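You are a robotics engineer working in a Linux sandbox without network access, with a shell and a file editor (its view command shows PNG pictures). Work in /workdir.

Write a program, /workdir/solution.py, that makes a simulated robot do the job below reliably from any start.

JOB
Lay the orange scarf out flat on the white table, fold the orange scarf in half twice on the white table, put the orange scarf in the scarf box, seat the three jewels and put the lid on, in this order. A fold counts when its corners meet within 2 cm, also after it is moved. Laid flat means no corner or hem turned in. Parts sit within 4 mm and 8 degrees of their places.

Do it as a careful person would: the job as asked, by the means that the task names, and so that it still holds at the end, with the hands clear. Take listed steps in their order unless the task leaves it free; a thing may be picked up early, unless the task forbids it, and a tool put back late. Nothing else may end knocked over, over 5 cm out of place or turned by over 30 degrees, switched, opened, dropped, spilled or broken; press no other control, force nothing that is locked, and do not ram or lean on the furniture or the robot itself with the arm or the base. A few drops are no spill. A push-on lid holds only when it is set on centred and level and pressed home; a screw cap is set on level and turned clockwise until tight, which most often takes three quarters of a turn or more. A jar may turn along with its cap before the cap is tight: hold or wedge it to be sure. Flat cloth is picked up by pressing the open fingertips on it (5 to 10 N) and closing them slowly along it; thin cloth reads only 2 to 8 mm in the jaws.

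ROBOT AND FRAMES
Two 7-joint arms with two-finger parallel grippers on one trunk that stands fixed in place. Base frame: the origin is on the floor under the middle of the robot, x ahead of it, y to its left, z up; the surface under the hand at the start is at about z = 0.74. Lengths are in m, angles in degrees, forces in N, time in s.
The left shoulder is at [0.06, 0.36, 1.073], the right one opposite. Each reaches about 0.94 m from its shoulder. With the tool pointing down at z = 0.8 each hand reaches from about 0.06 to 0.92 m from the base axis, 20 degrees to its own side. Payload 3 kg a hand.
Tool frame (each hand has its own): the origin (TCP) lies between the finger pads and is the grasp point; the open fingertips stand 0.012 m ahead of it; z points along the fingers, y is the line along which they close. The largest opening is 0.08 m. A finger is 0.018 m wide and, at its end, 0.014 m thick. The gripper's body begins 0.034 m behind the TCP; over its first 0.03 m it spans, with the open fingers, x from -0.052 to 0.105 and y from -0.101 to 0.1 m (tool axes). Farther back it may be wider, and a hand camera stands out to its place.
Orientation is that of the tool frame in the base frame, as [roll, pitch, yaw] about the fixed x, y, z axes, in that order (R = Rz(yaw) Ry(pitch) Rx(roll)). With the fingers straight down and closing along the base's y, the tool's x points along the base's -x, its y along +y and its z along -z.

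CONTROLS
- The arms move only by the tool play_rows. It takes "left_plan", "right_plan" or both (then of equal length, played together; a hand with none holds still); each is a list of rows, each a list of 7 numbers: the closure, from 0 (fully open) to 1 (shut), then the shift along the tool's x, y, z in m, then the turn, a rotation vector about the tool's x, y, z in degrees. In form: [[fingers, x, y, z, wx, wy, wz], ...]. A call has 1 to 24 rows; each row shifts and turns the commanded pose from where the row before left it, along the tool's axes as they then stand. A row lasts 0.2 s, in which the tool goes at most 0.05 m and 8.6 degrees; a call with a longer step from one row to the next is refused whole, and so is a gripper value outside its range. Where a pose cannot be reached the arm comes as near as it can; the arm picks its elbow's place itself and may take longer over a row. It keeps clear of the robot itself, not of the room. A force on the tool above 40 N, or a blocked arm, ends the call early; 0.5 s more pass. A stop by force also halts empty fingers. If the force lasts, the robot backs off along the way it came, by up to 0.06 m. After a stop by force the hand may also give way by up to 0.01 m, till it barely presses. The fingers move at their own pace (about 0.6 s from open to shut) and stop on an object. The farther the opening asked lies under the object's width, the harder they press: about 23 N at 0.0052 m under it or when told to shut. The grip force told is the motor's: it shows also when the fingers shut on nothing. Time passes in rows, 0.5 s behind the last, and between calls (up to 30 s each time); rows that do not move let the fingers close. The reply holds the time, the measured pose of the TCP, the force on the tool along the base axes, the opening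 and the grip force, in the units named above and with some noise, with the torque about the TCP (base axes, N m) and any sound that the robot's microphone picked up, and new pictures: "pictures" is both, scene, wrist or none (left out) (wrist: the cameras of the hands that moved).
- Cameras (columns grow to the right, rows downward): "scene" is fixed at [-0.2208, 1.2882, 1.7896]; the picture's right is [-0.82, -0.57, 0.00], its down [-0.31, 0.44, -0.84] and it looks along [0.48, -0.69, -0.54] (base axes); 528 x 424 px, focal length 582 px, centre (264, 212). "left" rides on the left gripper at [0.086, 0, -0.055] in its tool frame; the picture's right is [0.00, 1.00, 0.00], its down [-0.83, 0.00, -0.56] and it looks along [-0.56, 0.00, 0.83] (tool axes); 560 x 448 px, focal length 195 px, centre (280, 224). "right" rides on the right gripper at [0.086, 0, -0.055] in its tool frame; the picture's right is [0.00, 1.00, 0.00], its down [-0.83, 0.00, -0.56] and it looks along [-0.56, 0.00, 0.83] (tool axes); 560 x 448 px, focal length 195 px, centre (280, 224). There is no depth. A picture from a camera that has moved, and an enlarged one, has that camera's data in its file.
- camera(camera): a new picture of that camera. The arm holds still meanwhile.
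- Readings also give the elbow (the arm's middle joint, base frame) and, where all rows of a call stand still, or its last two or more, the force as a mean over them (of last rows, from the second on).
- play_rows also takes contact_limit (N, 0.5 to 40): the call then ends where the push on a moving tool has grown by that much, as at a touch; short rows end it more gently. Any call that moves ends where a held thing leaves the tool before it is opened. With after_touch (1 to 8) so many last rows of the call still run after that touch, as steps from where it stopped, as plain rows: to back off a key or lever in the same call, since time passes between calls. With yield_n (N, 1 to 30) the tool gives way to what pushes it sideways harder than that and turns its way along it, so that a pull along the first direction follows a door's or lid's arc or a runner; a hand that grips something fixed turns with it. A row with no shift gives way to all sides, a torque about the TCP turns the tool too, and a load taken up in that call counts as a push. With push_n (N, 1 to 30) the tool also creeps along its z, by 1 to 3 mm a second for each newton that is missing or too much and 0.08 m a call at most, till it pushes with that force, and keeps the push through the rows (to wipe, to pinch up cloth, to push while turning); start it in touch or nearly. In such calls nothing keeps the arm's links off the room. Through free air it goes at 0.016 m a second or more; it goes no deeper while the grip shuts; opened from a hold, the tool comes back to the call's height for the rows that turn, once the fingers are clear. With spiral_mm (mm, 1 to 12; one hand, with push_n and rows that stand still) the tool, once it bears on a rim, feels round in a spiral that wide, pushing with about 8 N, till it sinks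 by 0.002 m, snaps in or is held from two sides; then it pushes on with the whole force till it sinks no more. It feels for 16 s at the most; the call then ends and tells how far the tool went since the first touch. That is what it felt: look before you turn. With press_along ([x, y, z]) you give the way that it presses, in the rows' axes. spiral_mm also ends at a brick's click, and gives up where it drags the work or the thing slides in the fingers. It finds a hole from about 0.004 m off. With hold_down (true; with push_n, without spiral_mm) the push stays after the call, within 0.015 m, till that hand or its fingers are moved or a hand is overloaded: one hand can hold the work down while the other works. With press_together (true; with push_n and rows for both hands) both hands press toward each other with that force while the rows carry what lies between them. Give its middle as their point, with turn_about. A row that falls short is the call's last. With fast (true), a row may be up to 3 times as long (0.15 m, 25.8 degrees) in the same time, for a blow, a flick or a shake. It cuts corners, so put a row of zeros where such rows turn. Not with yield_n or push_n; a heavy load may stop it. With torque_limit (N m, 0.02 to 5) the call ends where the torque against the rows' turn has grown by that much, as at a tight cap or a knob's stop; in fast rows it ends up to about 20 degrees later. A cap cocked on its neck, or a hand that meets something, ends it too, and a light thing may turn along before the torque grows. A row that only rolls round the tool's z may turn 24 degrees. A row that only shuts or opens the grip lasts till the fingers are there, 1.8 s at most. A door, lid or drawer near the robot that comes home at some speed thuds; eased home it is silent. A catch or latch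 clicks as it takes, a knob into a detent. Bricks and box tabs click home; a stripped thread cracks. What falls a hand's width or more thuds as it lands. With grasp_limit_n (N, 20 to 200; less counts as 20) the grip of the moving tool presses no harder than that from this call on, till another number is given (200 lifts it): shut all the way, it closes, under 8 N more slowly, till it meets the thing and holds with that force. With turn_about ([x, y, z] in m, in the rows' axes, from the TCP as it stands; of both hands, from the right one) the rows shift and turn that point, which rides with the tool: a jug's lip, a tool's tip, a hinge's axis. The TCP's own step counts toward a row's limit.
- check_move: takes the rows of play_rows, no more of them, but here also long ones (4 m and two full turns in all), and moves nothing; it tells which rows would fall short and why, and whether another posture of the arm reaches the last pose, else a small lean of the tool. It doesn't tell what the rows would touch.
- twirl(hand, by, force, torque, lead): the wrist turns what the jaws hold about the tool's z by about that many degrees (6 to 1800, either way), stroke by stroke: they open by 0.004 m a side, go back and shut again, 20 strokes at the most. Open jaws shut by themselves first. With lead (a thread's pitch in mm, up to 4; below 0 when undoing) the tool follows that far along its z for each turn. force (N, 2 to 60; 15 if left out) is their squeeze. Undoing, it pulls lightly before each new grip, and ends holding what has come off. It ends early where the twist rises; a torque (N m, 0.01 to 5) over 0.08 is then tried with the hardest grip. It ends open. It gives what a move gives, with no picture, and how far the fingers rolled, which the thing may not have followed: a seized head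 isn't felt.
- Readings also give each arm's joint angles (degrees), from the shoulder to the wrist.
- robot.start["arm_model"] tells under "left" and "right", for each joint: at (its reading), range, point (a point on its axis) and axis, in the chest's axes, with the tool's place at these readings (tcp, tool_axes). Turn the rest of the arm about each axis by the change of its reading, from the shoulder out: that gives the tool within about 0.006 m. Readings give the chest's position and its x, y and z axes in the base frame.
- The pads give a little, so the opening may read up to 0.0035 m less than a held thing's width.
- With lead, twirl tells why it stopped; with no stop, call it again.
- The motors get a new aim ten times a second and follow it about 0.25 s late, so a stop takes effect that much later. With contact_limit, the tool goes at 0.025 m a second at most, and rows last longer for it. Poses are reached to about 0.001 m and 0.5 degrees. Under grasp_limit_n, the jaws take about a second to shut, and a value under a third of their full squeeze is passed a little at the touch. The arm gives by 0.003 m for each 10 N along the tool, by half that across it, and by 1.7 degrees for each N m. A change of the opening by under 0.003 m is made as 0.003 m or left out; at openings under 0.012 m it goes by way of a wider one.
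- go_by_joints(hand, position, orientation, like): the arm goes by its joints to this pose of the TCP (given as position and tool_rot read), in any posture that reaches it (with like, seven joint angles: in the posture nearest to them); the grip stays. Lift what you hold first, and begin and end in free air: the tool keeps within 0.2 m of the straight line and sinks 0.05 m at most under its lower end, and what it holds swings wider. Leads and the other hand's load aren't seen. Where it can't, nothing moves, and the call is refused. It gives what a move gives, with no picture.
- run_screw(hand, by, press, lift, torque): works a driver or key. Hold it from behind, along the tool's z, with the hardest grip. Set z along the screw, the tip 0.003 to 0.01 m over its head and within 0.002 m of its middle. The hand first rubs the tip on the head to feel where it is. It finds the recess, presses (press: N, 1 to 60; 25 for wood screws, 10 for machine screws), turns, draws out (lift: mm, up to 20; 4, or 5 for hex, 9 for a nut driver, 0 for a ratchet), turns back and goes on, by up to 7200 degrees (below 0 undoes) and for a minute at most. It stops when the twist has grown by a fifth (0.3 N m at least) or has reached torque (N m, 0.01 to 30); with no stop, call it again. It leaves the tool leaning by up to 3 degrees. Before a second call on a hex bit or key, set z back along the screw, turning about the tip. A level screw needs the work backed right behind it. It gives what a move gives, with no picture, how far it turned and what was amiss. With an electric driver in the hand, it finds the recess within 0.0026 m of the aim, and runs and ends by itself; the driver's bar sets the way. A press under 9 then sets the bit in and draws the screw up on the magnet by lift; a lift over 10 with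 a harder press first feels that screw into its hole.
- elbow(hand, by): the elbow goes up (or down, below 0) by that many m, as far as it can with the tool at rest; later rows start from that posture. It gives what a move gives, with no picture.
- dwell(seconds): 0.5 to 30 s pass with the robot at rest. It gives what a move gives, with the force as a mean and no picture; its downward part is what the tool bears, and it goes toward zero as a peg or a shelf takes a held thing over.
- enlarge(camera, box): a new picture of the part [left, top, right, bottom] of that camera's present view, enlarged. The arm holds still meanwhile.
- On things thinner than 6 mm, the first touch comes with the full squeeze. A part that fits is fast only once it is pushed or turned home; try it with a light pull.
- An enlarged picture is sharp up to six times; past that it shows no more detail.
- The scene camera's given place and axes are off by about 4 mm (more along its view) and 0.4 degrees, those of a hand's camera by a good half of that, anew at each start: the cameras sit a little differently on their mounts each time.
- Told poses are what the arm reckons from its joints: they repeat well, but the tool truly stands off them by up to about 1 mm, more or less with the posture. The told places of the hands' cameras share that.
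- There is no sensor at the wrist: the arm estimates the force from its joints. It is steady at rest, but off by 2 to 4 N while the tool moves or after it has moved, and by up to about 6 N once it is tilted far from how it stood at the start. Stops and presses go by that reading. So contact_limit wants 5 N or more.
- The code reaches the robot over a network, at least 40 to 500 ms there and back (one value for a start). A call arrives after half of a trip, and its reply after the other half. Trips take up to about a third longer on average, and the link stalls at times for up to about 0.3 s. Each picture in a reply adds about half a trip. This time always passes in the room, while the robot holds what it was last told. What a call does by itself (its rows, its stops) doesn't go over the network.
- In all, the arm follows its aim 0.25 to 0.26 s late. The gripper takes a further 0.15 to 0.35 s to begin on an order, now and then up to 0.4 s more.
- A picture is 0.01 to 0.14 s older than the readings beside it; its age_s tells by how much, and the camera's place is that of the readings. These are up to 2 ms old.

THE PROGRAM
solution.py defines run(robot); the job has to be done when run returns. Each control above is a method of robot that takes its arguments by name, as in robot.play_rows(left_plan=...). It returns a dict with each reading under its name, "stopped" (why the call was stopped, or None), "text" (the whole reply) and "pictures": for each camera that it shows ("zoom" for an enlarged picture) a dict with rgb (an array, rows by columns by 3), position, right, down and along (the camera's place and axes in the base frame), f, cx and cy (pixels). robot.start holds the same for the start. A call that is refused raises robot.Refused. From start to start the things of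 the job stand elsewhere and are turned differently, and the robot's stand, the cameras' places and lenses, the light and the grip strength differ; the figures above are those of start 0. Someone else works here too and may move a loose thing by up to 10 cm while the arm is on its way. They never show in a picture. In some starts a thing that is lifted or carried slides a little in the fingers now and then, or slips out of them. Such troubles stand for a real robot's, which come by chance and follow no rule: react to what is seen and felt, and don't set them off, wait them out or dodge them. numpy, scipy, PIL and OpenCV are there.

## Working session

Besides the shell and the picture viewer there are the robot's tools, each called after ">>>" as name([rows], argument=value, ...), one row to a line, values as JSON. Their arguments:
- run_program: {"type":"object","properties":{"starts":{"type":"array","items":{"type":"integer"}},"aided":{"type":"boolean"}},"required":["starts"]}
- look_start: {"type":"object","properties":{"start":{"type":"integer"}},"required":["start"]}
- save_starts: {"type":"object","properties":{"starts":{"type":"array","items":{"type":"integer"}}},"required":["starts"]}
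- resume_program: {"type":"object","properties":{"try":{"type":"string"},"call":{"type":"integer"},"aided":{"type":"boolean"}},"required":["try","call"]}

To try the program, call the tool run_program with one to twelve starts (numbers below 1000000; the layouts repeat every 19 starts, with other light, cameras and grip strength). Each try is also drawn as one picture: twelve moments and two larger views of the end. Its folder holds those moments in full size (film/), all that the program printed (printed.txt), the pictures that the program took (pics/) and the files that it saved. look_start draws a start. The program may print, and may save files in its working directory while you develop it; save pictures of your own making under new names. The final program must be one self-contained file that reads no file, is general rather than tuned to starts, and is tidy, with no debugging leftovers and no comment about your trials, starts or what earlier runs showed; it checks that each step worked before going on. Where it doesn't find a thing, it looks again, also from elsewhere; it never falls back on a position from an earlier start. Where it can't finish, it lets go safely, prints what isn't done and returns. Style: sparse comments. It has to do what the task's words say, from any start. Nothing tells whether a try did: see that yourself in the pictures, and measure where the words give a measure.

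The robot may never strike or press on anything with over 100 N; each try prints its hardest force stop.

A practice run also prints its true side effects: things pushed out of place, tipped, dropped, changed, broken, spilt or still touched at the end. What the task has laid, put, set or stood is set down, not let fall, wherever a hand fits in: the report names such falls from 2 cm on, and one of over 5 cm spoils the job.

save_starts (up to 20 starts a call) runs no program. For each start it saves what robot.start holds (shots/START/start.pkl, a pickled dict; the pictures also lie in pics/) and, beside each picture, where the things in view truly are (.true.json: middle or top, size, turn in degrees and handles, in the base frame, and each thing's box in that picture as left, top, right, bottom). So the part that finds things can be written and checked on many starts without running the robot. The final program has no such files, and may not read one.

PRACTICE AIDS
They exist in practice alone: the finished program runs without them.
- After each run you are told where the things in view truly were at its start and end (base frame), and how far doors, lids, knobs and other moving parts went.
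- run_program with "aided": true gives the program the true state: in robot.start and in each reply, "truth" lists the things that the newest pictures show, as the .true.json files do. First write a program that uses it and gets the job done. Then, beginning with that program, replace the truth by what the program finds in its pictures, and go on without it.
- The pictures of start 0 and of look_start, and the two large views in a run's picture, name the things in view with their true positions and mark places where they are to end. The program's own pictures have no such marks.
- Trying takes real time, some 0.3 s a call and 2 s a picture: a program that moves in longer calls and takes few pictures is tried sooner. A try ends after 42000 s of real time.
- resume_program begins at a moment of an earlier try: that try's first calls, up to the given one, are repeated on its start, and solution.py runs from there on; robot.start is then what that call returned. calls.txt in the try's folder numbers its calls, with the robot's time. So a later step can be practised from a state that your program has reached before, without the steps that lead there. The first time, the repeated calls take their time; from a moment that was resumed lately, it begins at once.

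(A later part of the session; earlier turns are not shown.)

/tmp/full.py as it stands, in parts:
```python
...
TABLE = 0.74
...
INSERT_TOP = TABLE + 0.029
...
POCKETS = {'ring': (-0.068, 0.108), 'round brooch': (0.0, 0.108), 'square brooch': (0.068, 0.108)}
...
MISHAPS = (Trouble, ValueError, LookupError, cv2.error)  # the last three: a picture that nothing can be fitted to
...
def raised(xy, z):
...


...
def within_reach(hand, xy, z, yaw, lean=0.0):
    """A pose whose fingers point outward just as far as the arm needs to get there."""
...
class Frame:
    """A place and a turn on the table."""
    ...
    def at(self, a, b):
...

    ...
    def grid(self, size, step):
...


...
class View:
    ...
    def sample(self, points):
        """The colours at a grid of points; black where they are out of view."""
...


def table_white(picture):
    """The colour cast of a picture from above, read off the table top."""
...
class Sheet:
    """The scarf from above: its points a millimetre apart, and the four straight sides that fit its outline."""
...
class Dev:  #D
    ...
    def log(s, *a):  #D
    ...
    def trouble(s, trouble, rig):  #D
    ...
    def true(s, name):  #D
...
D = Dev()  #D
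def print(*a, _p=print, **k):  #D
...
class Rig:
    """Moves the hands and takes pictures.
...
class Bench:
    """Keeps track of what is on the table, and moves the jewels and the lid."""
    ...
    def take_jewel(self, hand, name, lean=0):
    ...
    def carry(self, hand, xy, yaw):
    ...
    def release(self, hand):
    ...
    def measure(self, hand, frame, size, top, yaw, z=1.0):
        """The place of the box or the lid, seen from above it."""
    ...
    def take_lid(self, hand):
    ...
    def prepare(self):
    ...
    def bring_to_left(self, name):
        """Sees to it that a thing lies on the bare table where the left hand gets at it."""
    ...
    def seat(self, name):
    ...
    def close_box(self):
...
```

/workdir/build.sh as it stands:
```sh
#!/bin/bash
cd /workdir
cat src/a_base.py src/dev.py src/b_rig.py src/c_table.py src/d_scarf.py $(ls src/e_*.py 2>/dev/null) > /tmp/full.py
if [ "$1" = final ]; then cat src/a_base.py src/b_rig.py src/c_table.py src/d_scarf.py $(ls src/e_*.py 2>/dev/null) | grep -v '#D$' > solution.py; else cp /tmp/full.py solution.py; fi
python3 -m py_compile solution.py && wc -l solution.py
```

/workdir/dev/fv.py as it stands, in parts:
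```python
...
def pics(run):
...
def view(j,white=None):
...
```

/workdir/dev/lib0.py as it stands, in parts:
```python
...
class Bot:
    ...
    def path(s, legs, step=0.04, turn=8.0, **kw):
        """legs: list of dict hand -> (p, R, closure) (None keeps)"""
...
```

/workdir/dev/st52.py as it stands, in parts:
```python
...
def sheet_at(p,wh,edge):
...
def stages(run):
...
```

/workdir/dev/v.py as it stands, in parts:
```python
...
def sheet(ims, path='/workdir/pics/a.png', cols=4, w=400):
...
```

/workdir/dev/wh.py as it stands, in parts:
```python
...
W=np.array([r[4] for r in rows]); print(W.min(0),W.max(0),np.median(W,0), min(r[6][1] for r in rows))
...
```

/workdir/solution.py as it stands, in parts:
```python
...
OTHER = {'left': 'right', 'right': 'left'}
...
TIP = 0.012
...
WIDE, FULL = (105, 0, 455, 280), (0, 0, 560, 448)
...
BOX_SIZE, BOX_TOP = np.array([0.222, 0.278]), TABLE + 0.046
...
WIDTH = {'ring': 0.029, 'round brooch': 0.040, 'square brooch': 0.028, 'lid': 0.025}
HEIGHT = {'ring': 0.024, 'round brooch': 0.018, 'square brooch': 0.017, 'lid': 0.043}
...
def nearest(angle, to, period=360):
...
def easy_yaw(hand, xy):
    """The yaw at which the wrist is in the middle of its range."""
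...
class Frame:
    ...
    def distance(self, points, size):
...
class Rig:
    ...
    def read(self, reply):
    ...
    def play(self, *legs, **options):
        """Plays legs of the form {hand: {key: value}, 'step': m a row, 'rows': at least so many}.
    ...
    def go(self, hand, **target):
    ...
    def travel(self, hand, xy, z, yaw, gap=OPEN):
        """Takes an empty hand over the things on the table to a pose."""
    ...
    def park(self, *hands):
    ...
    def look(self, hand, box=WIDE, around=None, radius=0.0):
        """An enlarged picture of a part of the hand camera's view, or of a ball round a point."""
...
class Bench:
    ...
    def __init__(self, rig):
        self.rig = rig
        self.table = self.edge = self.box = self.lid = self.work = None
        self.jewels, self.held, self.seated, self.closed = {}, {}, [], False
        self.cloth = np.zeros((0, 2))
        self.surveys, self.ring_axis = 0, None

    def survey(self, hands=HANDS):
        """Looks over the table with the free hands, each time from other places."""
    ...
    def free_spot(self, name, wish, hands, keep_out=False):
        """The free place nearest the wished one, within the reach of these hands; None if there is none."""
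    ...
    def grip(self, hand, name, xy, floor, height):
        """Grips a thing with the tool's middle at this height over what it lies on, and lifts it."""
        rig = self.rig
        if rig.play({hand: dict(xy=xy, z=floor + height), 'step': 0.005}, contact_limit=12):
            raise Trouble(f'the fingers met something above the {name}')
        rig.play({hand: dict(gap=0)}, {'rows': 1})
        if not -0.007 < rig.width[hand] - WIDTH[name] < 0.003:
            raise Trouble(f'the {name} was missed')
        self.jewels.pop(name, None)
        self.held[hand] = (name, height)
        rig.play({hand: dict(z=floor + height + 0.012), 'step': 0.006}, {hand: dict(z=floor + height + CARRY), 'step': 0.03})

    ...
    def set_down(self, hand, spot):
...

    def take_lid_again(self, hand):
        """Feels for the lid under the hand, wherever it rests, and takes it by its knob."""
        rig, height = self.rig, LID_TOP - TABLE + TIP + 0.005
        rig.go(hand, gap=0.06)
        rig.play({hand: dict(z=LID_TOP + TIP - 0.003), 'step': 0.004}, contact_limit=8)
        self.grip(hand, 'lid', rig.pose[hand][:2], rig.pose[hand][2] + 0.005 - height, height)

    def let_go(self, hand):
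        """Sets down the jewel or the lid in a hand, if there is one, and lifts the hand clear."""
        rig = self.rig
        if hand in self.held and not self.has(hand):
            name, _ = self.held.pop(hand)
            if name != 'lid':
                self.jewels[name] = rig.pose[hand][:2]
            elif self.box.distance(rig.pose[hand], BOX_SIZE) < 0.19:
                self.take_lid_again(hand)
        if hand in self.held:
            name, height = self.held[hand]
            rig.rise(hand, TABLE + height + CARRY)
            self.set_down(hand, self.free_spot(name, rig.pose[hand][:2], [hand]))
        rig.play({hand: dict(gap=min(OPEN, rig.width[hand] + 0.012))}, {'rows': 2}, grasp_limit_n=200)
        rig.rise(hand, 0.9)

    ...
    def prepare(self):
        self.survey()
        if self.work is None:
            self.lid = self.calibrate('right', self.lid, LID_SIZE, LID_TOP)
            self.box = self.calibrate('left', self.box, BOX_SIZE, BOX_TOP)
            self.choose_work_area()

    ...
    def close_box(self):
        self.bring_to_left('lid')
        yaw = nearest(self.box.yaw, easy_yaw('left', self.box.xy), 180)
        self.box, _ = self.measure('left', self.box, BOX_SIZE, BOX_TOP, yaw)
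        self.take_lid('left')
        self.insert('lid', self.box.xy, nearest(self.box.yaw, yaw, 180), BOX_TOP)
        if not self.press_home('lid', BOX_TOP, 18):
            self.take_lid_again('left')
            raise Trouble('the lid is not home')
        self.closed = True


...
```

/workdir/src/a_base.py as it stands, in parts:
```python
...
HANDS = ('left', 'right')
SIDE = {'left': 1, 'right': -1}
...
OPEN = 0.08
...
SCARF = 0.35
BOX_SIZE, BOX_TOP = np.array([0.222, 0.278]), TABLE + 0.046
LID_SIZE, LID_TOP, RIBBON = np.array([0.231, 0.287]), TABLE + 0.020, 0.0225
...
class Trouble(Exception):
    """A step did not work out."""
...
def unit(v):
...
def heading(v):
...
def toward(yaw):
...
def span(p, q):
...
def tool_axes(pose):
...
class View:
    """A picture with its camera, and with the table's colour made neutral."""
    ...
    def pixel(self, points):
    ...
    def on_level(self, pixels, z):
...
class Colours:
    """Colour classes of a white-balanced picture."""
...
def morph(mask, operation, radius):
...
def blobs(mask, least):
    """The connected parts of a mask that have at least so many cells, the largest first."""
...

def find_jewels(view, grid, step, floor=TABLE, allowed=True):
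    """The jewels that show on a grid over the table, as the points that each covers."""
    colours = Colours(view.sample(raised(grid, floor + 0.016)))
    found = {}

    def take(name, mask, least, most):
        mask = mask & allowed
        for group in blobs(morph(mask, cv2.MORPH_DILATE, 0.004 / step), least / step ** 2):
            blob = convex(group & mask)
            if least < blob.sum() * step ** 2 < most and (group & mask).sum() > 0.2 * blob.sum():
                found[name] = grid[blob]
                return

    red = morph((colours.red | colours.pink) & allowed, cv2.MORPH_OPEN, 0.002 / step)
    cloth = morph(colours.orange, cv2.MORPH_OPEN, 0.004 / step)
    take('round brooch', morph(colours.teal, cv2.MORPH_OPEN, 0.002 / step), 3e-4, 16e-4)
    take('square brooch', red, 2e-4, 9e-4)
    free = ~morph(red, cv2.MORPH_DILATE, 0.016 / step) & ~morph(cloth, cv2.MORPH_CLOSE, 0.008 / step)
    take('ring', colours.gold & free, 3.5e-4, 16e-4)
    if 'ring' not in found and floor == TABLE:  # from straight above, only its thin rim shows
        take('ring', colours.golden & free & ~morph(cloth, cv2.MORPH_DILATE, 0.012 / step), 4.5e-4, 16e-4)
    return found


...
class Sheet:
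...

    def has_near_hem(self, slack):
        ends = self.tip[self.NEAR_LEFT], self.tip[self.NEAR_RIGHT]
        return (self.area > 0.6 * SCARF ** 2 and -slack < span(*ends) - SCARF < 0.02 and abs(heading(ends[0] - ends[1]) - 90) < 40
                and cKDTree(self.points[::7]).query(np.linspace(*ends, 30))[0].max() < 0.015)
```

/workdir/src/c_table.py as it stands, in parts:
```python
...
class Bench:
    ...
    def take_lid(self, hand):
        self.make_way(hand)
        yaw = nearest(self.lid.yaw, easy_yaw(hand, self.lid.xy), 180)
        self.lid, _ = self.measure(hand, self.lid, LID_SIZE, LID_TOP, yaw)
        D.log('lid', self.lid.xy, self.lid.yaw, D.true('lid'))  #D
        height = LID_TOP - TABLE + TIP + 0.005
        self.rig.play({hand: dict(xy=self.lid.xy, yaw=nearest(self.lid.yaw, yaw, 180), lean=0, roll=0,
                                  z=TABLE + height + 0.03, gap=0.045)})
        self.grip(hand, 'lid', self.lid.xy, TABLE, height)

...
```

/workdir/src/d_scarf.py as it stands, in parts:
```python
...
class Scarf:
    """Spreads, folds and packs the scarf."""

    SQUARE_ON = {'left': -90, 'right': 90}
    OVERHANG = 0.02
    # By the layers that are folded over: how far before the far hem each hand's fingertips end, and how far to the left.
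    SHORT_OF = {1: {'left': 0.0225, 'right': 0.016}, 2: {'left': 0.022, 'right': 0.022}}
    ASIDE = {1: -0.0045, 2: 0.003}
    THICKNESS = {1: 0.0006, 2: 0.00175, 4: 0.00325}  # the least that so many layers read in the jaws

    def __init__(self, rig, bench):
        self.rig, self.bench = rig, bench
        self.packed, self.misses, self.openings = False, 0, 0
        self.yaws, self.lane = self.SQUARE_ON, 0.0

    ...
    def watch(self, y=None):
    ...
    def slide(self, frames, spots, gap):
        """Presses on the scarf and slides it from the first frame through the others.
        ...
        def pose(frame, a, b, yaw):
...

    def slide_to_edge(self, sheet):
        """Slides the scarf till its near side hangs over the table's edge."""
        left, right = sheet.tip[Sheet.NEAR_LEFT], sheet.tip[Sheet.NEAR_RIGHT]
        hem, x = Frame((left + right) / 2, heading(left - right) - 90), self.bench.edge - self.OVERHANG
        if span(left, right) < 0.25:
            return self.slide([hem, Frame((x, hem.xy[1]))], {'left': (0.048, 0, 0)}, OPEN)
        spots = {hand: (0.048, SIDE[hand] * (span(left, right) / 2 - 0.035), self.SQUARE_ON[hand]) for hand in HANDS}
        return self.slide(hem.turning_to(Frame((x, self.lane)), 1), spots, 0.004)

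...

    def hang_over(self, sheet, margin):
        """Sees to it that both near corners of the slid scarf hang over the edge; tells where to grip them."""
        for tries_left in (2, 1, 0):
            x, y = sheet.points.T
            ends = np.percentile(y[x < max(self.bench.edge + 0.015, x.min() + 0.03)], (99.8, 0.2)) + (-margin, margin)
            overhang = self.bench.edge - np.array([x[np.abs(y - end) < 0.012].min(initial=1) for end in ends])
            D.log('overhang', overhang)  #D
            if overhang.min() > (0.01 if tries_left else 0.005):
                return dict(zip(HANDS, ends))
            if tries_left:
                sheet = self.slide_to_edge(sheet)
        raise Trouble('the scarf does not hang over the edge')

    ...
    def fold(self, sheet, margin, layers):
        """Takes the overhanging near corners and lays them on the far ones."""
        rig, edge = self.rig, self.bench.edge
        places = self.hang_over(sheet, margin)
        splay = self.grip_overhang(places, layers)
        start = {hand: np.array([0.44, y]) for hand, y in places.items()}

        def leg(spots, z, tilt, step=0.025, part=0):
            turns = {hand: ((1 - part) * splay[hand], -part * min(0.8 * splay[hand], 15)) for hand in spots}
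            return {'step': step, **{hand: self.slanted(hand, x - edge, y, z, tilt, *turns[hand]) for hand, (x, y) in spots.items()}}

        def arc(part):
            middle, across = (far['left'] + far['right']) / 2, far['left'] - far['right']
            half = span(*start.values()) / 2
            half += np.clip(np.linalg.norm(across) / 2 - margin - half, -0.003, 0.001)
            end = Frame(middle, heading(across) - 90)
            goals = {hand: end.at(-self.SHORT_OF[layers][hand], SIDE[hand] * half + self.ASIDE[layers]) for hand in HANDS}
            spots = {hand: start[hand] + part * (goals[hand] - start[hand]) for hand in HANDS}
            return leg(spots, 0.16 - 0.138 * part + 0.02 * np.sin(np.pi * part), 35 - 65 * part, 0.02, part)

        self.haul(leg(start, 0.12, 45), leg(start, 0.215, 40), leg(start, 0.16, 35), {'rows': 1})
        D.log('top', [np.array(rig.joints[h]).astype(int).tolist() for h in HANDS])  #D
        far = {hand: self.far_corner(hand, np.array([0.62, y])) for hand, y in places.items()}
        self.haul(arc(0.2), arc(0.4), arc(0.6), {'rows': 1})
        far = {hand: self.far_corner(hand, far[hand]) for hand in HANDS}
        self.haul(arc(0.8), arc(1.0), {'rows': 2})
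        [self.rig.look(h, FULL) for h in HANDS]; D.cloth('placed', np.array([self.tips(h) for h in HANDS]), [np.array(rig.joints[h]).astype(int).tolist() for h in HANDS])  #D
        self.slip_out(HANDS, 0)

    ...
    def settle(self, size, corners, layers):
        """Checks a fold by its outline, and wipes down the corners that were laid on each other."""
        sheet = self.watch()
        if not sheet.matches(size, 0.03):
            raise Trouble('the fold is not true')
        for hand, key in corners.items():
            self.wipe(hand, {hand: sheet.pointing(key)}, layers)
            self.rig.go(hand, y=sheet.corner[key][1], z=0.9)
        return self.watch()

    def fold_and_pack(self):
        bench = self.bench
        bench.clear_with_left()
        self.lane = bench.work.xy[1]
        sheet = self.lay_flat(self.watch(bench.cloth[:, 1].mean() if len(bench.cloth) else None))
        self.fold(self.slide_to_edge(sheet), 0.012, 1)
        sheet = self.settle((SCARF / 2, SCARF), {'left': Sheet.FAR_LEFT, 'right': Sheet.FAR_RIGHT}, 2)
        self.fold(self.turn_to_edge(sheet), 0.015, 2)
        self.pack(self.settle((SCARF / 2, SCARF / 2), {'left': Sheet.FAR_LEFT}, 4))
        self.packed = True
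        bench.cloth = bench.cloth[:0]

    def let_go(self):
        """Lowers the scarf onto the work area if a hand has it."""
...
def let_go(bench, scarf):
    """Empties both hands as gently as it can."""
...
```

```bash
cd /workdir; (timeout 500 python3 dev/st52.py 052 200 201 202 203 204 > /tmp/s1.txt 2>&1 &) ; timeout 500 python3 dev/st52.py 052 206 209 210 211 2>&1 | cut -c1-200; sleep 5; cut -c1-200 /tmp/s1.txt; cat dev/fr.py
```

```text
206 171 near 34/46 over -36/-38 | 179 near -9/-12 over 10/18 | 201 358/175/352/178 | 217 357/175/352/179 | 226 near -12/-15 over 9/5 | 248 181/180/177/177 | 256 182/181/177/178
209 277 near 26/31 over -24/-33 | 285 near -16/-17 over 17/23 | 306 358/174/356/177 | 322 360/173/356/178 | 330 near -22/-20 over 17/14 | 352 180/180/180/181 | 360 181/180/180/181
210 340 near 28/42 over -35/-39 | 348 near -18/-17 over 8/21 | 369 364/178/358/179 | 385 362/178/358/178 | 393 near -18/-23 over 11/11 | 414 181/178/181/182 | 422 181/178/180/182
211 337 near 31/32 over -32/-35 | 345 near -17/-19 over 16/18 | 366 360/173/354/179 | 381 360/173/355/178 | 390 near -18/-16 over 20/20 | 411 180/179/176/181 | 419 181/180/176/182
200 178 near 24/31 over -14/-27 | 186 near -9/-24 over 28/21 | 208 356/183/350/164 | 224 355/181/350/164 | 233 near -15/-22 over 23/16 | 255 176/174/182/179 | 263 177/174/182/179
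201 661 near 38/31 over -36/-29 | 668 near -5/-22 over 16/22 | 689 363/173/352/179 | 704 363/174/352/178 | 713 near -23/-20 over 18/12 | 733 177/181/180/181 | 741 178/182/180/180
202 263 near 32/38 over -29/-36 | 271 near -17/-22 over 18/24 | 292 356/174/347/174 | 308 353/174/355/173 | 319 near -16/-23 over 16/18 | 340 178/179/179/178 | 342 179/180/179/177
203 187 near 34/36 over -38/-38 | 194 near -10/-9 over 6/6 | 216 361/173/350/176 | 233 359/174/351/176 | 241 near -8/-19 over 16/9 | 263 180/177/179/181 | 271 180/178/178/180
204 724 near 33/31 over -35/-35 | 731 near -14/-20 over 14/14 | 752 355/176/355/176 | 767 355/177/355/175 | 775 near -20/-25 over 15/21 | 796 181/179/177/179 | 804 182/181/178/179
# rectified crops round the cloth: fr.py size run:n,n,...
import sys; sys.path[:0]=['/workdir/dev']
from fv import *
ims=[];kw=dict(cols=6,w=320)
for a in sys.argv[1:]:
    if '=' in a: k,v=a.split('='); kw[k]=int(v); continue
    run,_,sel=a.partition(':'); P=pics(run); wh=table_white(dict(P[0],rgb=cv2.imread(P[0]['file'])[...,::-1]))
    for n in map(int,sel.split(',')):
        p=[q for q in P if q['n']==n][0]; v=view(p,wh)
        g=Frame((0.6,v.origin[1])).grid((0.55,0.7),0.002); pts=g[cloth_mask(v.sample(raised(g,TABLE+.003)),0.002)]
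        if not len(pts): continue
        c=(pts.min(0)+pts.max(0))/2; s=np.ptp(pts,axis=0).max()+.04
        g=Frame(c,180).grid((s,s*1.25),s/500); ims.append((v.sample(raised(g,TABLE+.003)),f'{run[-3:]}:{n}'))
sheet(ims,**kw)
```

```bash
cd /workdir; cat > dev/fc.py <<'E'
# crops round the two far corners after the first fold
import sys; sys.path[:0]=['/workdir/dev']
from st52 import *
ims=[]
for s in sys.argv[2:]:
    run=f'{sys.argv[1]}_{s}'; P,a,b=stages(run); wh=table_white(dict(P[0],rgb=cv2.imread(P[0]['file'])[...,::-1]))
    edge=round(P[a-1]['position'][0]-.034,3); edge=.371 if edge<.396 else .421
    p=P[a+5]; sh=sheet_at(p,wh,edge); v=view(p,wh)
    for k in (Sheet.FAR_LEFT,Sheet.FAR_RIGHT):
        g=Frame(sh.corner[k]-np.array(k)*.02,180).grid((.08,.1),.00025); im=v.sample(raised(g,TABLE+.003)); ims.append((np.clip(im*1.2,0,255),f'{s} {"L" if k[1]>0 else "R"}'))
sheet(ims,cols=6,w=320)
E
python3 dev/fc.py 052 201 203 207 208 209 211 202 204 206 210 200 205
```

```text
(no output)
```

View /workdir/pics/a.png

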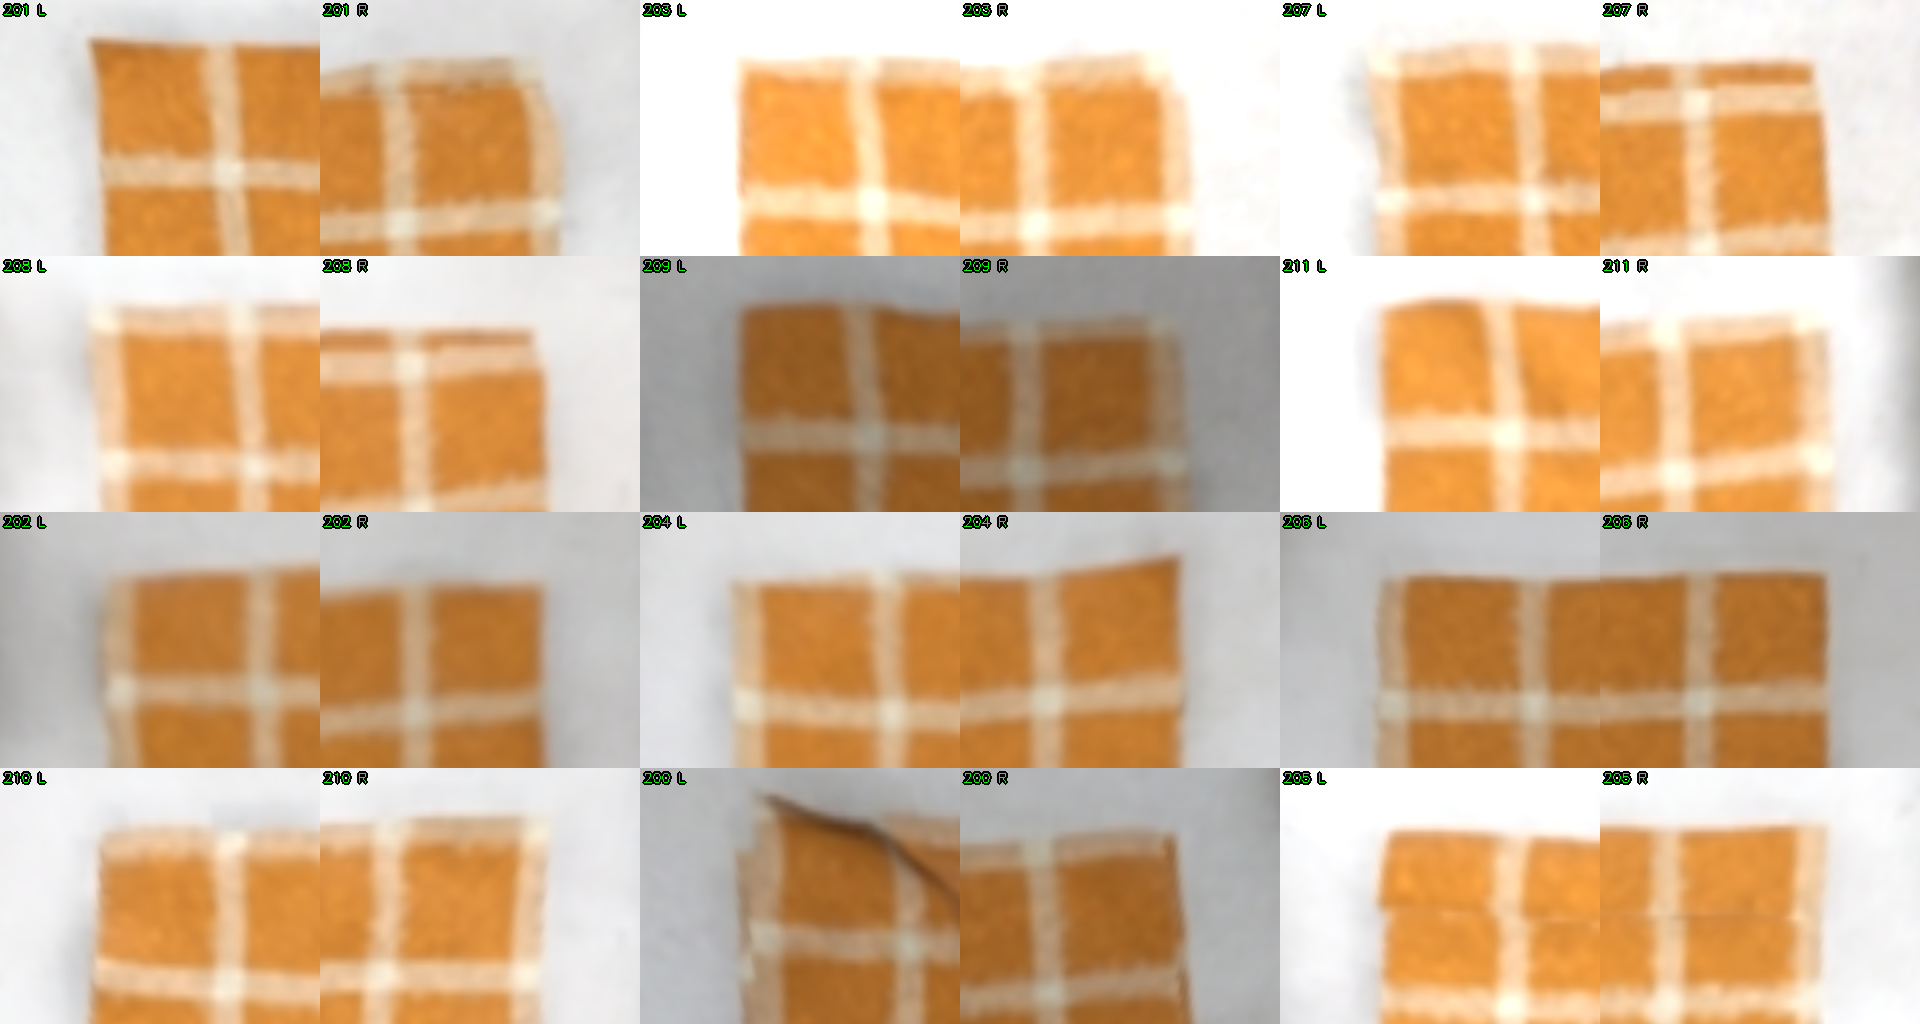

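```bash
cd /workdir; cat > /tmp/ed.py <<'E'
import re
def sub(path, a, b):
    s=open(path).read(); assert s.count(a)==1,(path,a,s.count(a)); open(path,'w').write(s.replace(a,b))
S='src/d_scarf.py'; C='src/c_table.py'; A='src/a_base.py'
sub(S,"{1: {'left': 0.0225, 'right': 0.016}, 2: {'left': 0.022, 'right': 0.022}}","{1: {'left': 0.0225, 'right': 0.012}, 2: {'left': 0.019, 'right': 0.0195}}")
sub(S,'''    def slide_to_edge(self, sheet):
        """Slides the scarf till its near side hangs over the table's edge."""
        left, right = sheet.tip[Sheet.NEAR_LEFT], sheet.tip[Sheet.NEAR_RIGHT]
        hem, x = Frame((left + right) / 2, heading(left - right) - 90), self.bench.edge - self.OVERHANG
        if span(left, right) < 0.25:
            return self.slide([hem, Frame((x, hem.xy[1]))], {'left': (0.048, 0, 0)}, OPEN)
        spots = {hand: (0.048, SIDE[hand] * (span(left, right) / 2 - 0.035), self.SQUARE_ON[hand]) for hand in HANDS}
''','''    def slide_to_edge(self, sheet, length=0.0):
        """Slides the scarf till its near side hangs over the table's edge."""
        left, right = sheet.near_ends(length)
        hem, x = Frame((left + right) / 2, heading(left - right) - 90), self.bench.edge - self.OVERHANG
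        inset = max(0.048, self.bench.edge + 0.025 - hem.xy[0])
        if span(left, right) < 0.25:
            return self.slide([hem, Frame((x, hem.xy[1]))], {'left': (inset, 0, 0)}, OPEN)
        spots = {hand: (inset, SIDE[hand] * (span(left, right) / 2 - 0.035), self.SQUARE_ON[hand]) for hand in HANDS}
''')
sub(S,"def hang_over(self, sheet, margin):","def hang_over(self, sheet, margin, length=0.0):")
sub(S,'''            overhang = self.bench.edge - np.array([x[np.abs(y - end) < 0.012].min(initial=1) for end in ends])
            D.log('overhang', overhang)  #D
            if overhang.min() > (0.01 if tries_left else 0.005):
                return dict(zip(HANDS, ends))
            if tries_left:
                sheet = self.slide_to_edge(sheet)
''','''            seen = [x[np.abs(y - end) < 0.012].min(initial=1) for end in ends]
            overhang = self.bench.edge - np.minimum(seen, sheet.near_ends(length)[:, 0])
            D.log('overhang', overhang)  #D
            if 0.01 < overhang.min() and overhang.max() < 0.028 or not tries_left and overhang.min() > 0.005:
                return dict(zip(HANDS, ends))
            if tries_left:
                sheet = self.slide_to_edge(sheet, length)
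''')
sub(S,"places = self.hang_over(sheet, margin)\n","places = self.hang_over(sheet, margin, SCARF)\n")
sub(S,"self.fold(self.slide_to_edge(sheet), 0.012, 1)","self.fold(self.slide_to_edge(sheet, SCARF), 0.012, 1)")
sub(S,'''            self.rig.go(hand, y=sheet.corner[key][1], z=0.9)
        return self.watch()
''','''            self.rig.go(hand, y=sheet.corner[key][1], z=0.9)
        sheet = self.watch()
        if min(sheet.sides[:2] + sheet.sides[2:]) < SCARF - 0.016:
            raise Trouble('a hem was turned back in the fold')
        return sheet
''')
sub(A,'''    def has_near_hem(self, slack):
        ends = self.tip[self.NEAR_LEFT], self.tip[self.NEAR_RIGHT]
''','''    def near_ends(self, length=0.0):
        """The left and the right end of the near hem; given the scarf's length, also where they curl or droop out of sight."""
        far = np.array([self.corner[self.FAR_LEFT], self.corner[self.FAR_RIGHT]])
        seen = np.array([self.tip[self.NEAR_LEFT], self.tip[self.NEAR_RIGHT]])
        return far + (seen - far) * np.maximum(1, (length - 0.004) / span(seen, far))[:, None]

    def has_near_hem(self, slack):
        ends = self.near_ends()
''')
sub(A,'''def find_jewels(view,''','''def lid_by_ribbons(view, near):
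    """The pose of the middle of the lid's top, however it is tilted, from the ends of its two ribbons."""
    grid = Frame(near).grid((0.6, 0.6), 0.001)
    colours = Colours(view.sample(raised(grid, BOX_TOP)))
    crosses = blobs(morph(colours.golden & morph(colours.purple, cv2.MORPH_DILATE, 25), cv2.MORPH_OPEN, 5), 5000)
    if not crosses:
        raise Trouble('the lid was not found')
    points = grid[crosses[0]]
    middle, ends = points.mean(0), []
    turn = np.angle(np.mean(((points - middle) @ (1, 1j)) ** 4), deg=True) / 4
    for yaw in turn + np.arange(0, 360, 90):
        arm = points[(points - middle) @ toward(yaw) > 0.04]
        along = (arm - middle) @ unit(arm.mean(0) - middle)
        ends.append(arm[along > along.max() - 0.01].mean(0) + 0.005 * unit(arm.mean(0) - middle))
    pixels = view.pixel(raised(ends, BOX_TOP))
    model = raised(np.array([(-1, 0), (0, 1), (1, 0), (0, -1)]) * LID_SIZE / 2, 0)

    def errors(pose, first):
        places = pose[:3] + model @ tool_axes(pose).T
        return (view.on_level(np.roll(pixels, -first, 0), places[:, 2]) - places[:, :2]).ravel()

    fit = min((least_squares(errors, [*middle, BOX_TOP, turn + 90 * first, 0, 0], x_scale=[1, 1, 1, 400, 400, 400], args=(first,))
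               for first in (0, 1)), key=lambda fit: fit.cost)
    D.log('ribbons', fit.x, np.abs(fit.fun).max(), D.true('lid'))  #D
    if np.abs(fit.fun).max() > 0.005 or not LID_TOP - 0.012 < fit.x[2] < LID_TOP + 0.06:
        raise Trouble('the ribbons of the lid were not all in view')
    return fit.x


def find_jewels(view,''')
E
python3 /tmp/ed.py && ./build.sh && cat > dev/tl.py <<'E'
import sys,glob,json; sys.path[:0]=['/workdir','/workdir/dev']
import os; os.chdir('/tmp/w')
import solution as S, numpy as np, cv2, builtins, time
from fv import pics
S.D.log=lambda *a: builtins.print('   ',*[np.round(v,4) for v in a[1:3]])
P=pics(sys.argv[1]); wh=S.table_white(dict(P[0],rgb=cv2.imread(P[0]['file'])[...,::-1]))
for n in map(int,sys.argv[2].split(',')):
    p=[q for q in P if q['n']==n][0]; v=S.View(dict(p,rgb=cv2.imread(p['file'])[...,::-1]),wh,np.zeros(6)); t=time.time()
    near=v.on_level(np.array(v.rgb.shape[1::-1])/2,.76)
    builtins.print(n,np.round(v.origin,3),near.round(3))
    try: S.lid_by_ribbons(v,near if len(sys.argv)<4 else eval(sys.argv[3]))
    except Exception as e: builtins.print('    X',repr(e))
E
python3 dev/tl.py 052_202 10,13,15,453,467,482,485,491,496,500,508,513 
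```

```text
1681 solution.py
10 [ 0.627 -0.404  1.054] [ 0.668 -0.443]
    X Trouble('the lid was not found')
13 [ 0.616 -0.513  1.175] [ 0.682 -0.468]
    X Trouble('the lid was not found')
15 [ 0.728 -0.539  1.054] [ 0.702 -0.487]
    X Trouble('the lid was not found')
453 [ 0.664 -0.496  1.055] [ 0.656 -0.439]
    X Trouble('the lid was not found')
467 [0.525 0.019 1.054] [ 0.534 -0.037]
    [ 5.35600e-01 -6.81000e-02  7.59200e-01  9.75369e+01  1.53500e-01
  1.35800e-01] 0.0001
482 [0.414 0.33  1.305] [0.519 0.332]
    X Trouble('the lid was not found')
485 [0.414 0.    1.305] [0.519 0.003]
    [ 5.9420e-01  3.3800e-02  7.8860e-01  9.8557e+01  9.9814e+00 -3.9453e+00] 0.0004
491 [0.494 0.002 1.257] [0.59  0.005]
    [ 5.94900e-01  3.43000e-02  7.87500e-01  9.85513e+01  9.16820e+00
 -2.95150e+00] 0.0002
496 [0.456 0.003 1.235] [0.548 0.004]
    [ 5.94600e-01  3.40000e-02  7.87100e-01  9.85554e+01  9.46680e+00
 -3.96430e+00] 0.0004
500 [0.524 0.018 1.056] [ 0.534 -0.04 ]
    X Trouble('the lid was not found')
508 [4.150e-01 1.000e-03 1.305e+00] [0.519 0.004]
    [ 5.94200e-01  3.36000e-02  7.88600e-01  9.86254e+01  9.87000e+00
 -4.00140e+00] 0.0002
513 [0.496 0.003 1.253] [0.593 0.003]
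    [ 5.94500e-01  3.42000e-02  7.88000e-01  9.85144e+01  9.56720e+00
 -3.47140e+00] 0.0002
```

```bash
cd /workdir; cat > /tmp/ed2.py <<'E'
exec(open('/tmp/ed.py').read().split("sub(S,")[0])
sub(A,'''    crosses = blobs(morph(colours.golden & morph(colours.purple, cv2.MORPH_DILATE, 25), cv2.MORPH_OPEN, 5), 5000)
    if not crosses:
        raise Trouble('the lid was not found')
    points = grid[crosses[0]]
    middle, ends = points.mean(0), []
''','''    arms = blobs(morph(colours.golden & morph(colours.purple, cv2.MORPH_DILATE, 25), cv2.MORPH_OPEN, 5), 1300)
    if not arms:
        raise Trouble('the lid was not found')
    points = grid[blobs(morph(sum(arms), cv2.MORPH_CLOSE, 25), 1)[0]]
    middle, ends = points.mean(0), []
''')
sub(C,'''    def take_lid_again(self, hand):
        """Feels for the lid under the hand, wherever it rests, and takes it by its knob."""
        rig, height = self.rig, LID_TOP - TABLE + TIP + 0.005
        rig.go(hand, gap=0.06)
        rig.play({hand: dict(z=LID_TOP + TIP - 0.003), 'step': 0.004}, contact_limit=8)
        self.grip(hand, 'lid', rig.pose[hand][:2], rig.pose[hand][2] + 0.005 - height, height)
''','''    def fetch_lid(self, hand):
        """Looks for the lid that a hand has lost; if it rests on something, takes it by its knob to a free place."""
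        rig, height = self.rig, LID_TOP - TABLE + TIP + 0.005
        for z in (1.16, 1.08):
            rig.travel(hand, self.lid.xy, z, easy_yaw(hand, self.lid.xy) + 30 * SIDE[hand] * (self.surveys % 3))
            top = lid_by_ribbons(rig.look(hand, FULL), self.lid.xy)
            self.lid = Frame(top, nearest(top[3], easy_yaw(hand, top), 180))
        if top[2] > LID_TOP + 0.006:
            tilt = top[4:] * np.cos(np.radians(self.lid.yaw - top[3]))
            x, y, z = top[:3] - (TIP + 0.005) * tool_axes(top)[:, 2]
            rig.play({hand: dict(xy=(x, y), z=z + 0.04, yaw=self.lid.yaw, lean=tilt[0], roll=tilt[1], gap=0.05)})
            self.grip(hand, 'lid', (x, y), z - height, height)
            rig.go(hand, lean=0, roll=0)
            self.set_down(hand, self.free_spot('lid', self.work.xy, HANDS) or self.free_spot('lid', self.work.xy, [hand]))
        self.lost_by = None
''')
sub(C,'''            elif self.box.distance(rig.pose[hand], BOX_SIZE) < 0.19:
                self.take_lid_again(hand)
''','''            else:
                self.lid, self.lost_by = Frame(rig.pose[hand], rig.pose[hand][3]), hand
''')
sub(C,"self.surveys, self.ring_axis = 0, None","self.surveys, self.ring_axis, self.lost_by = 0, None, None")
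sub(C,'''        self.survey()
        if self.work is None:''','''        self.survey()
        if self.lost_by:
            self.rig.park(OTHER[self.lost_by])
            self.fetch_lid(self.lost_by)
        if self.work is None:''')
sub(C,'''            self.take_lid_again('left')
            raise''','''            self.lid, self.lost_by = self.box, 'left'
            raise''')
sub(C,'''        if rig.play({hand: dict(xy=xy, z=floor + height), 'step': 0.005}, contact_limit=12):
            raise Trouble(f'the fingers met something above the {name}')
''','''        down = {hand: dict(xy=xy, z=floor + height), 'step': 0.005}
        if rig.play(down, contact_limit=12):
            D.log('met', name, rig.pose[hand], floor + height, D.true(name), D.true('box'))  #D
            rig.play({hand: dict(z=rig.pose[hand][2] + 0.005)}, {hand: dict(gap=WIDTH[name] + 0.005)}, {'rows': 3})
            if rig.play(down, contact_limit=12) and rig.pose[hand][2] - TIP > floor + HEIGHT[name] - 0.006:
                raise Trouble(f'the fingers met something above the {name}')
            rig.go(hand, z=rig.pose[hand][2] + 0.002)
            height = rig.pose[hand][2] - floor
''')
E
python3 /tmp/ed2.py && ./build.sh && python3 dev/tl.py 052_202 467,485,500,505 "(0.59,0.03)"; cat > dev/tl2.py <<'E'
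import sys; sys.path[:0]=['/workdir','/workdir/dev']
import os; os.chdir('/tmp/w')
import solution as S, numpy as np, cv2, builtins
from fv import pics
S.D.log=lambda *a: builtins.print(' [%.4f %.0f %.1f %.1f err %.1f]'%(a[1][2],a[1][3],a[1][4],a[1][5],a[2]*1000),end='')
for s in range(200,212):
    P=pics(f'052_{s}'); W=[S.table_white(dict(p,rgb=cv2.imread(p['file'])[...,::-1])) for p in P[:2]]
    builtins.print('\n',s,end='')
    for p,wh in ((P[3],W[1]),(P[4],W[1]),(P[5],W[1]),(P[-2],W[0])):
        v=S.View(dict(p,rgb=cv2.imread(p['file'])[...,::-1]),wh,np.zeros(6))
        try: S.lid_by_ribbons(v,v.on_level(np.array(v.rgb.shape[1::-1])/2,.76))
        except Exception as e: builtins.print(' X',str(e)[:14],end='')
E
python3 dev/tl2.py
```

```text
1699 solution.py
467 [0.525 0.019 1.054] [ 0.534 -0.037]
    [ 5.35600e-01 -6.80000e-02  7.59300e-01  9.75375e+01  1.02800e-01
  4.43000e-02] 0.0001
485 [0.414 0.    1.305] [0.519 0.003]
    [ 5.94400e-01  3.39000e-02  7.87500e-01  9.85442e+01  9.45790e+00
 -4.10080e+00] 0.0003
500 [0.524 0.018 1.056] [ 0.534 -0.04 ]
    X ValueError('zero-size array to reduction operation maximum which has no identity')
505 [0.414 0.33  1.305] [0.518 0.332]
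    [ 0.5598  0.0845  0.8818 14.8549  8.481  26.6009] 0.003
    X Trouble('the ribbons of the lid were not all in view')

 200 [0.7599 -30 0.1 -0.2 err 0.3] [0.7612 -30 -0.2 0.4 err 0.1] [0.7599 -30 -0.1 0.1 err 0.2] [0.7577 0 0.1 0.4 err 0.4]
 201 [0.7585 -7 -0.0 0.3 err 0.1] [0.7595 -8 0.1 0.1 err 0.1] [0.7589 -8 0.3 0.2 err 0.1] [0.7648 -0 -0.1 -0.1 err 0.1]
 202 [0.7616 -30 0.2 0.1 err 0.2] [0.7627 -30 0.1 0.2 err 0.4] [0.7618 -30 0.2 0.4 err 0.2] [0.7905 98 6.1 -3.6 err 5.0]
 203 [0.7628 38 0.1 -0.4 err 0.3] [0.7640 38 0.3 -0.1 err 0.3] [0.7625 38 -0.0 0.5 err 0.2] [0.7623 0 -0.3 0.2 err 0.3]
 204 [0.7591 107 -0.3 -0.0 err 0.3] [0.7599 107 -0.0 -0.0 err 0.2] [0.7590 107 0.1 -0.1 err 0.2] [0.7641 -0 -0.7 0.0 err 0.1]
 205 [0.7599 97 0.1 -0.2 err 0.2] [0.7610 97 0.3 -0.2 err 0.2] [0.7607 97 0.2 -0.1 err 0.1] [0.7604 -1 -0.1 0.0 err 0.1]
 206 [0.7651 -44 0.2 0.1 err 0.2] [0.7655 -44 0.0 0.2 err 0.1] [0.7646 -44 -0.5 -0.1 err 0.1] [0.7605 90 -0.3 -0.4 err 0.2]
 207 [0.7592 89 0.7 -0.1 err 0.4] [0.7597 89 0.4 0.0 err 0.3] [0.7598 89 -0.4 -0.0 err 0.3] [0.7606 89 0.3 -0.1 err 0.3]
 208 [0.7608 108 -0.1 0.3 err 0.2] [0.7606 108 -0.1 0.2 err 0.2] [0.7608 108 -0.3 -0.1 err 0.1] [0.7660 110 -0.6 0.5 err 0.3]
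 209 [0.7636 109 -0.0 -0.3 err 0.1] [0.7647 109 0.4 0.1 err 0.2] [0.7641 109 0.1 0.2 err 0.2] [0.7638 0 -0.2 -0.2 err 0.2]
 210 [0.7616 108 0.5 -0.3 err 0.1] [0.7627 108 0.8 0.3 err 0.1] [0.7620 108 0.5 0.1 err 0.3] [0.7675 0 -0.5 0.4 err 0.4]
 211 [0.7582 92 0.7 -0.6 err 0.2] [0.7584 92 0.5 -0.3 err 0.0] [0.7581 92 -0.1 -0.0 err 0.1] [0.7627 7 -0.2 0.3 err 0.4]/workdir/solution.py:340: RuntimeWarning: Mean of empty slice.
  along = (arm - middle) @ unit(arm.mean(0) - middle)
numpy/_core/_methods.py:136: RuntimeWarning: invalid value encountered in divide
  ret = um.true_divide(
```

```bash
cd /workdir; cat > /tmp/ed3.py <<'E'
exec(open('/tmp/ed.py').read().split("sub(S,")[0])
sub(C,"        if top[2] > LID_TOP + 0.006:\n","        if top[2] > LID_TOP + 0.01 or np.hypot(*top[4:]) > 4:\n")
sub(C,'''        self.lid, _ = self.measure(hand, self.lid, LID_SIZE, LID_TOP, yaw)
''','''        self.lid, self.lost_by = self.measure(hand, self.lid, LID_SIZE, LID_TOP, yaw)[0], None
''')
E
python3 /tmp/ed3.py; cat > src/e_probe.py <<'E'
def run(robot):
    rig = Rig(robot); b = Bench(rig); sc = Scarf(rig, b); laid = False; k = D.start % 12
    for _ in range(6):
        try:
            b.prepare()
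            if k % 2:
                if not laid:
                    b.bring_to_left('ring'); b.take_jewel('left', 'ring')
                    xy = b.box.at(*(np.array(POCKETS['ring']) + ((-0.013, 0.006), (-0.02, 0.0), (-0.005, 0.009), (-0.02, 0.009), (0.012, 0.009), (-0.01, -0.008))[k // 2]))
                    rig.play({'left': dict(within_reach('left', xy, INSERT_TOP + 0.06, nearest(b.box.yaw + 90, easy_yaw('left', xy), 180)), gap=0)},
                             {'left': dict(z=INSERT_TOP + b.held['left'][1] + 0.008), 'step': 0.01})
                    b.jewels['ring'] = xy; b.release('left'); laid = True
                b.seat('ring'); D.log('SEATED', D.true('ring'), D.true('box')); break
            if not laid:
                b.bring_to_left('lid'); b.take_lid('left')
                way = unit(b.lid.xy - b.box.xy)
                xy = b.box.xy + way * (0.19, 0.15, 0.12, 0.08, 0.03, 0.21)[k // 2]
                b.carry('left', xy, nearest(b.box.yaw, easy_yaw('left', xy), 180) + (0, 20, -15, 30, 8, -25)[k // 2])
                rig.play({'left': dict(gap=0.05)}, {'rows': 3}, {'left': dict(gap=0)}, {'rows': 3}, grasp_limit_n=200) if 0 else rig.play({'left': dict(gap=0.05)}, {'rows': 4}, grasp_limit_n=200)
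                rig.play({'left': dict(z=rig.pose['left'][2] + 0.03)}, {'left': dict(gap=0)}, {'rows': 3}); laid = True
                raise Trouble('probe dropped the lid')
            b.close_box(); D.log('CLOSED', D.true('lid'), D.true('box')); break
        except MISHAPS as trouble:
            D.trouble(trouble, rig); let_go(b, sc)
        except Exception:
            import traceback; D.log('CRASH', traceback.format_exc()); break
    rig.park(*HANDS)
E
./build.sh
```

```text
1726 solution.py
```

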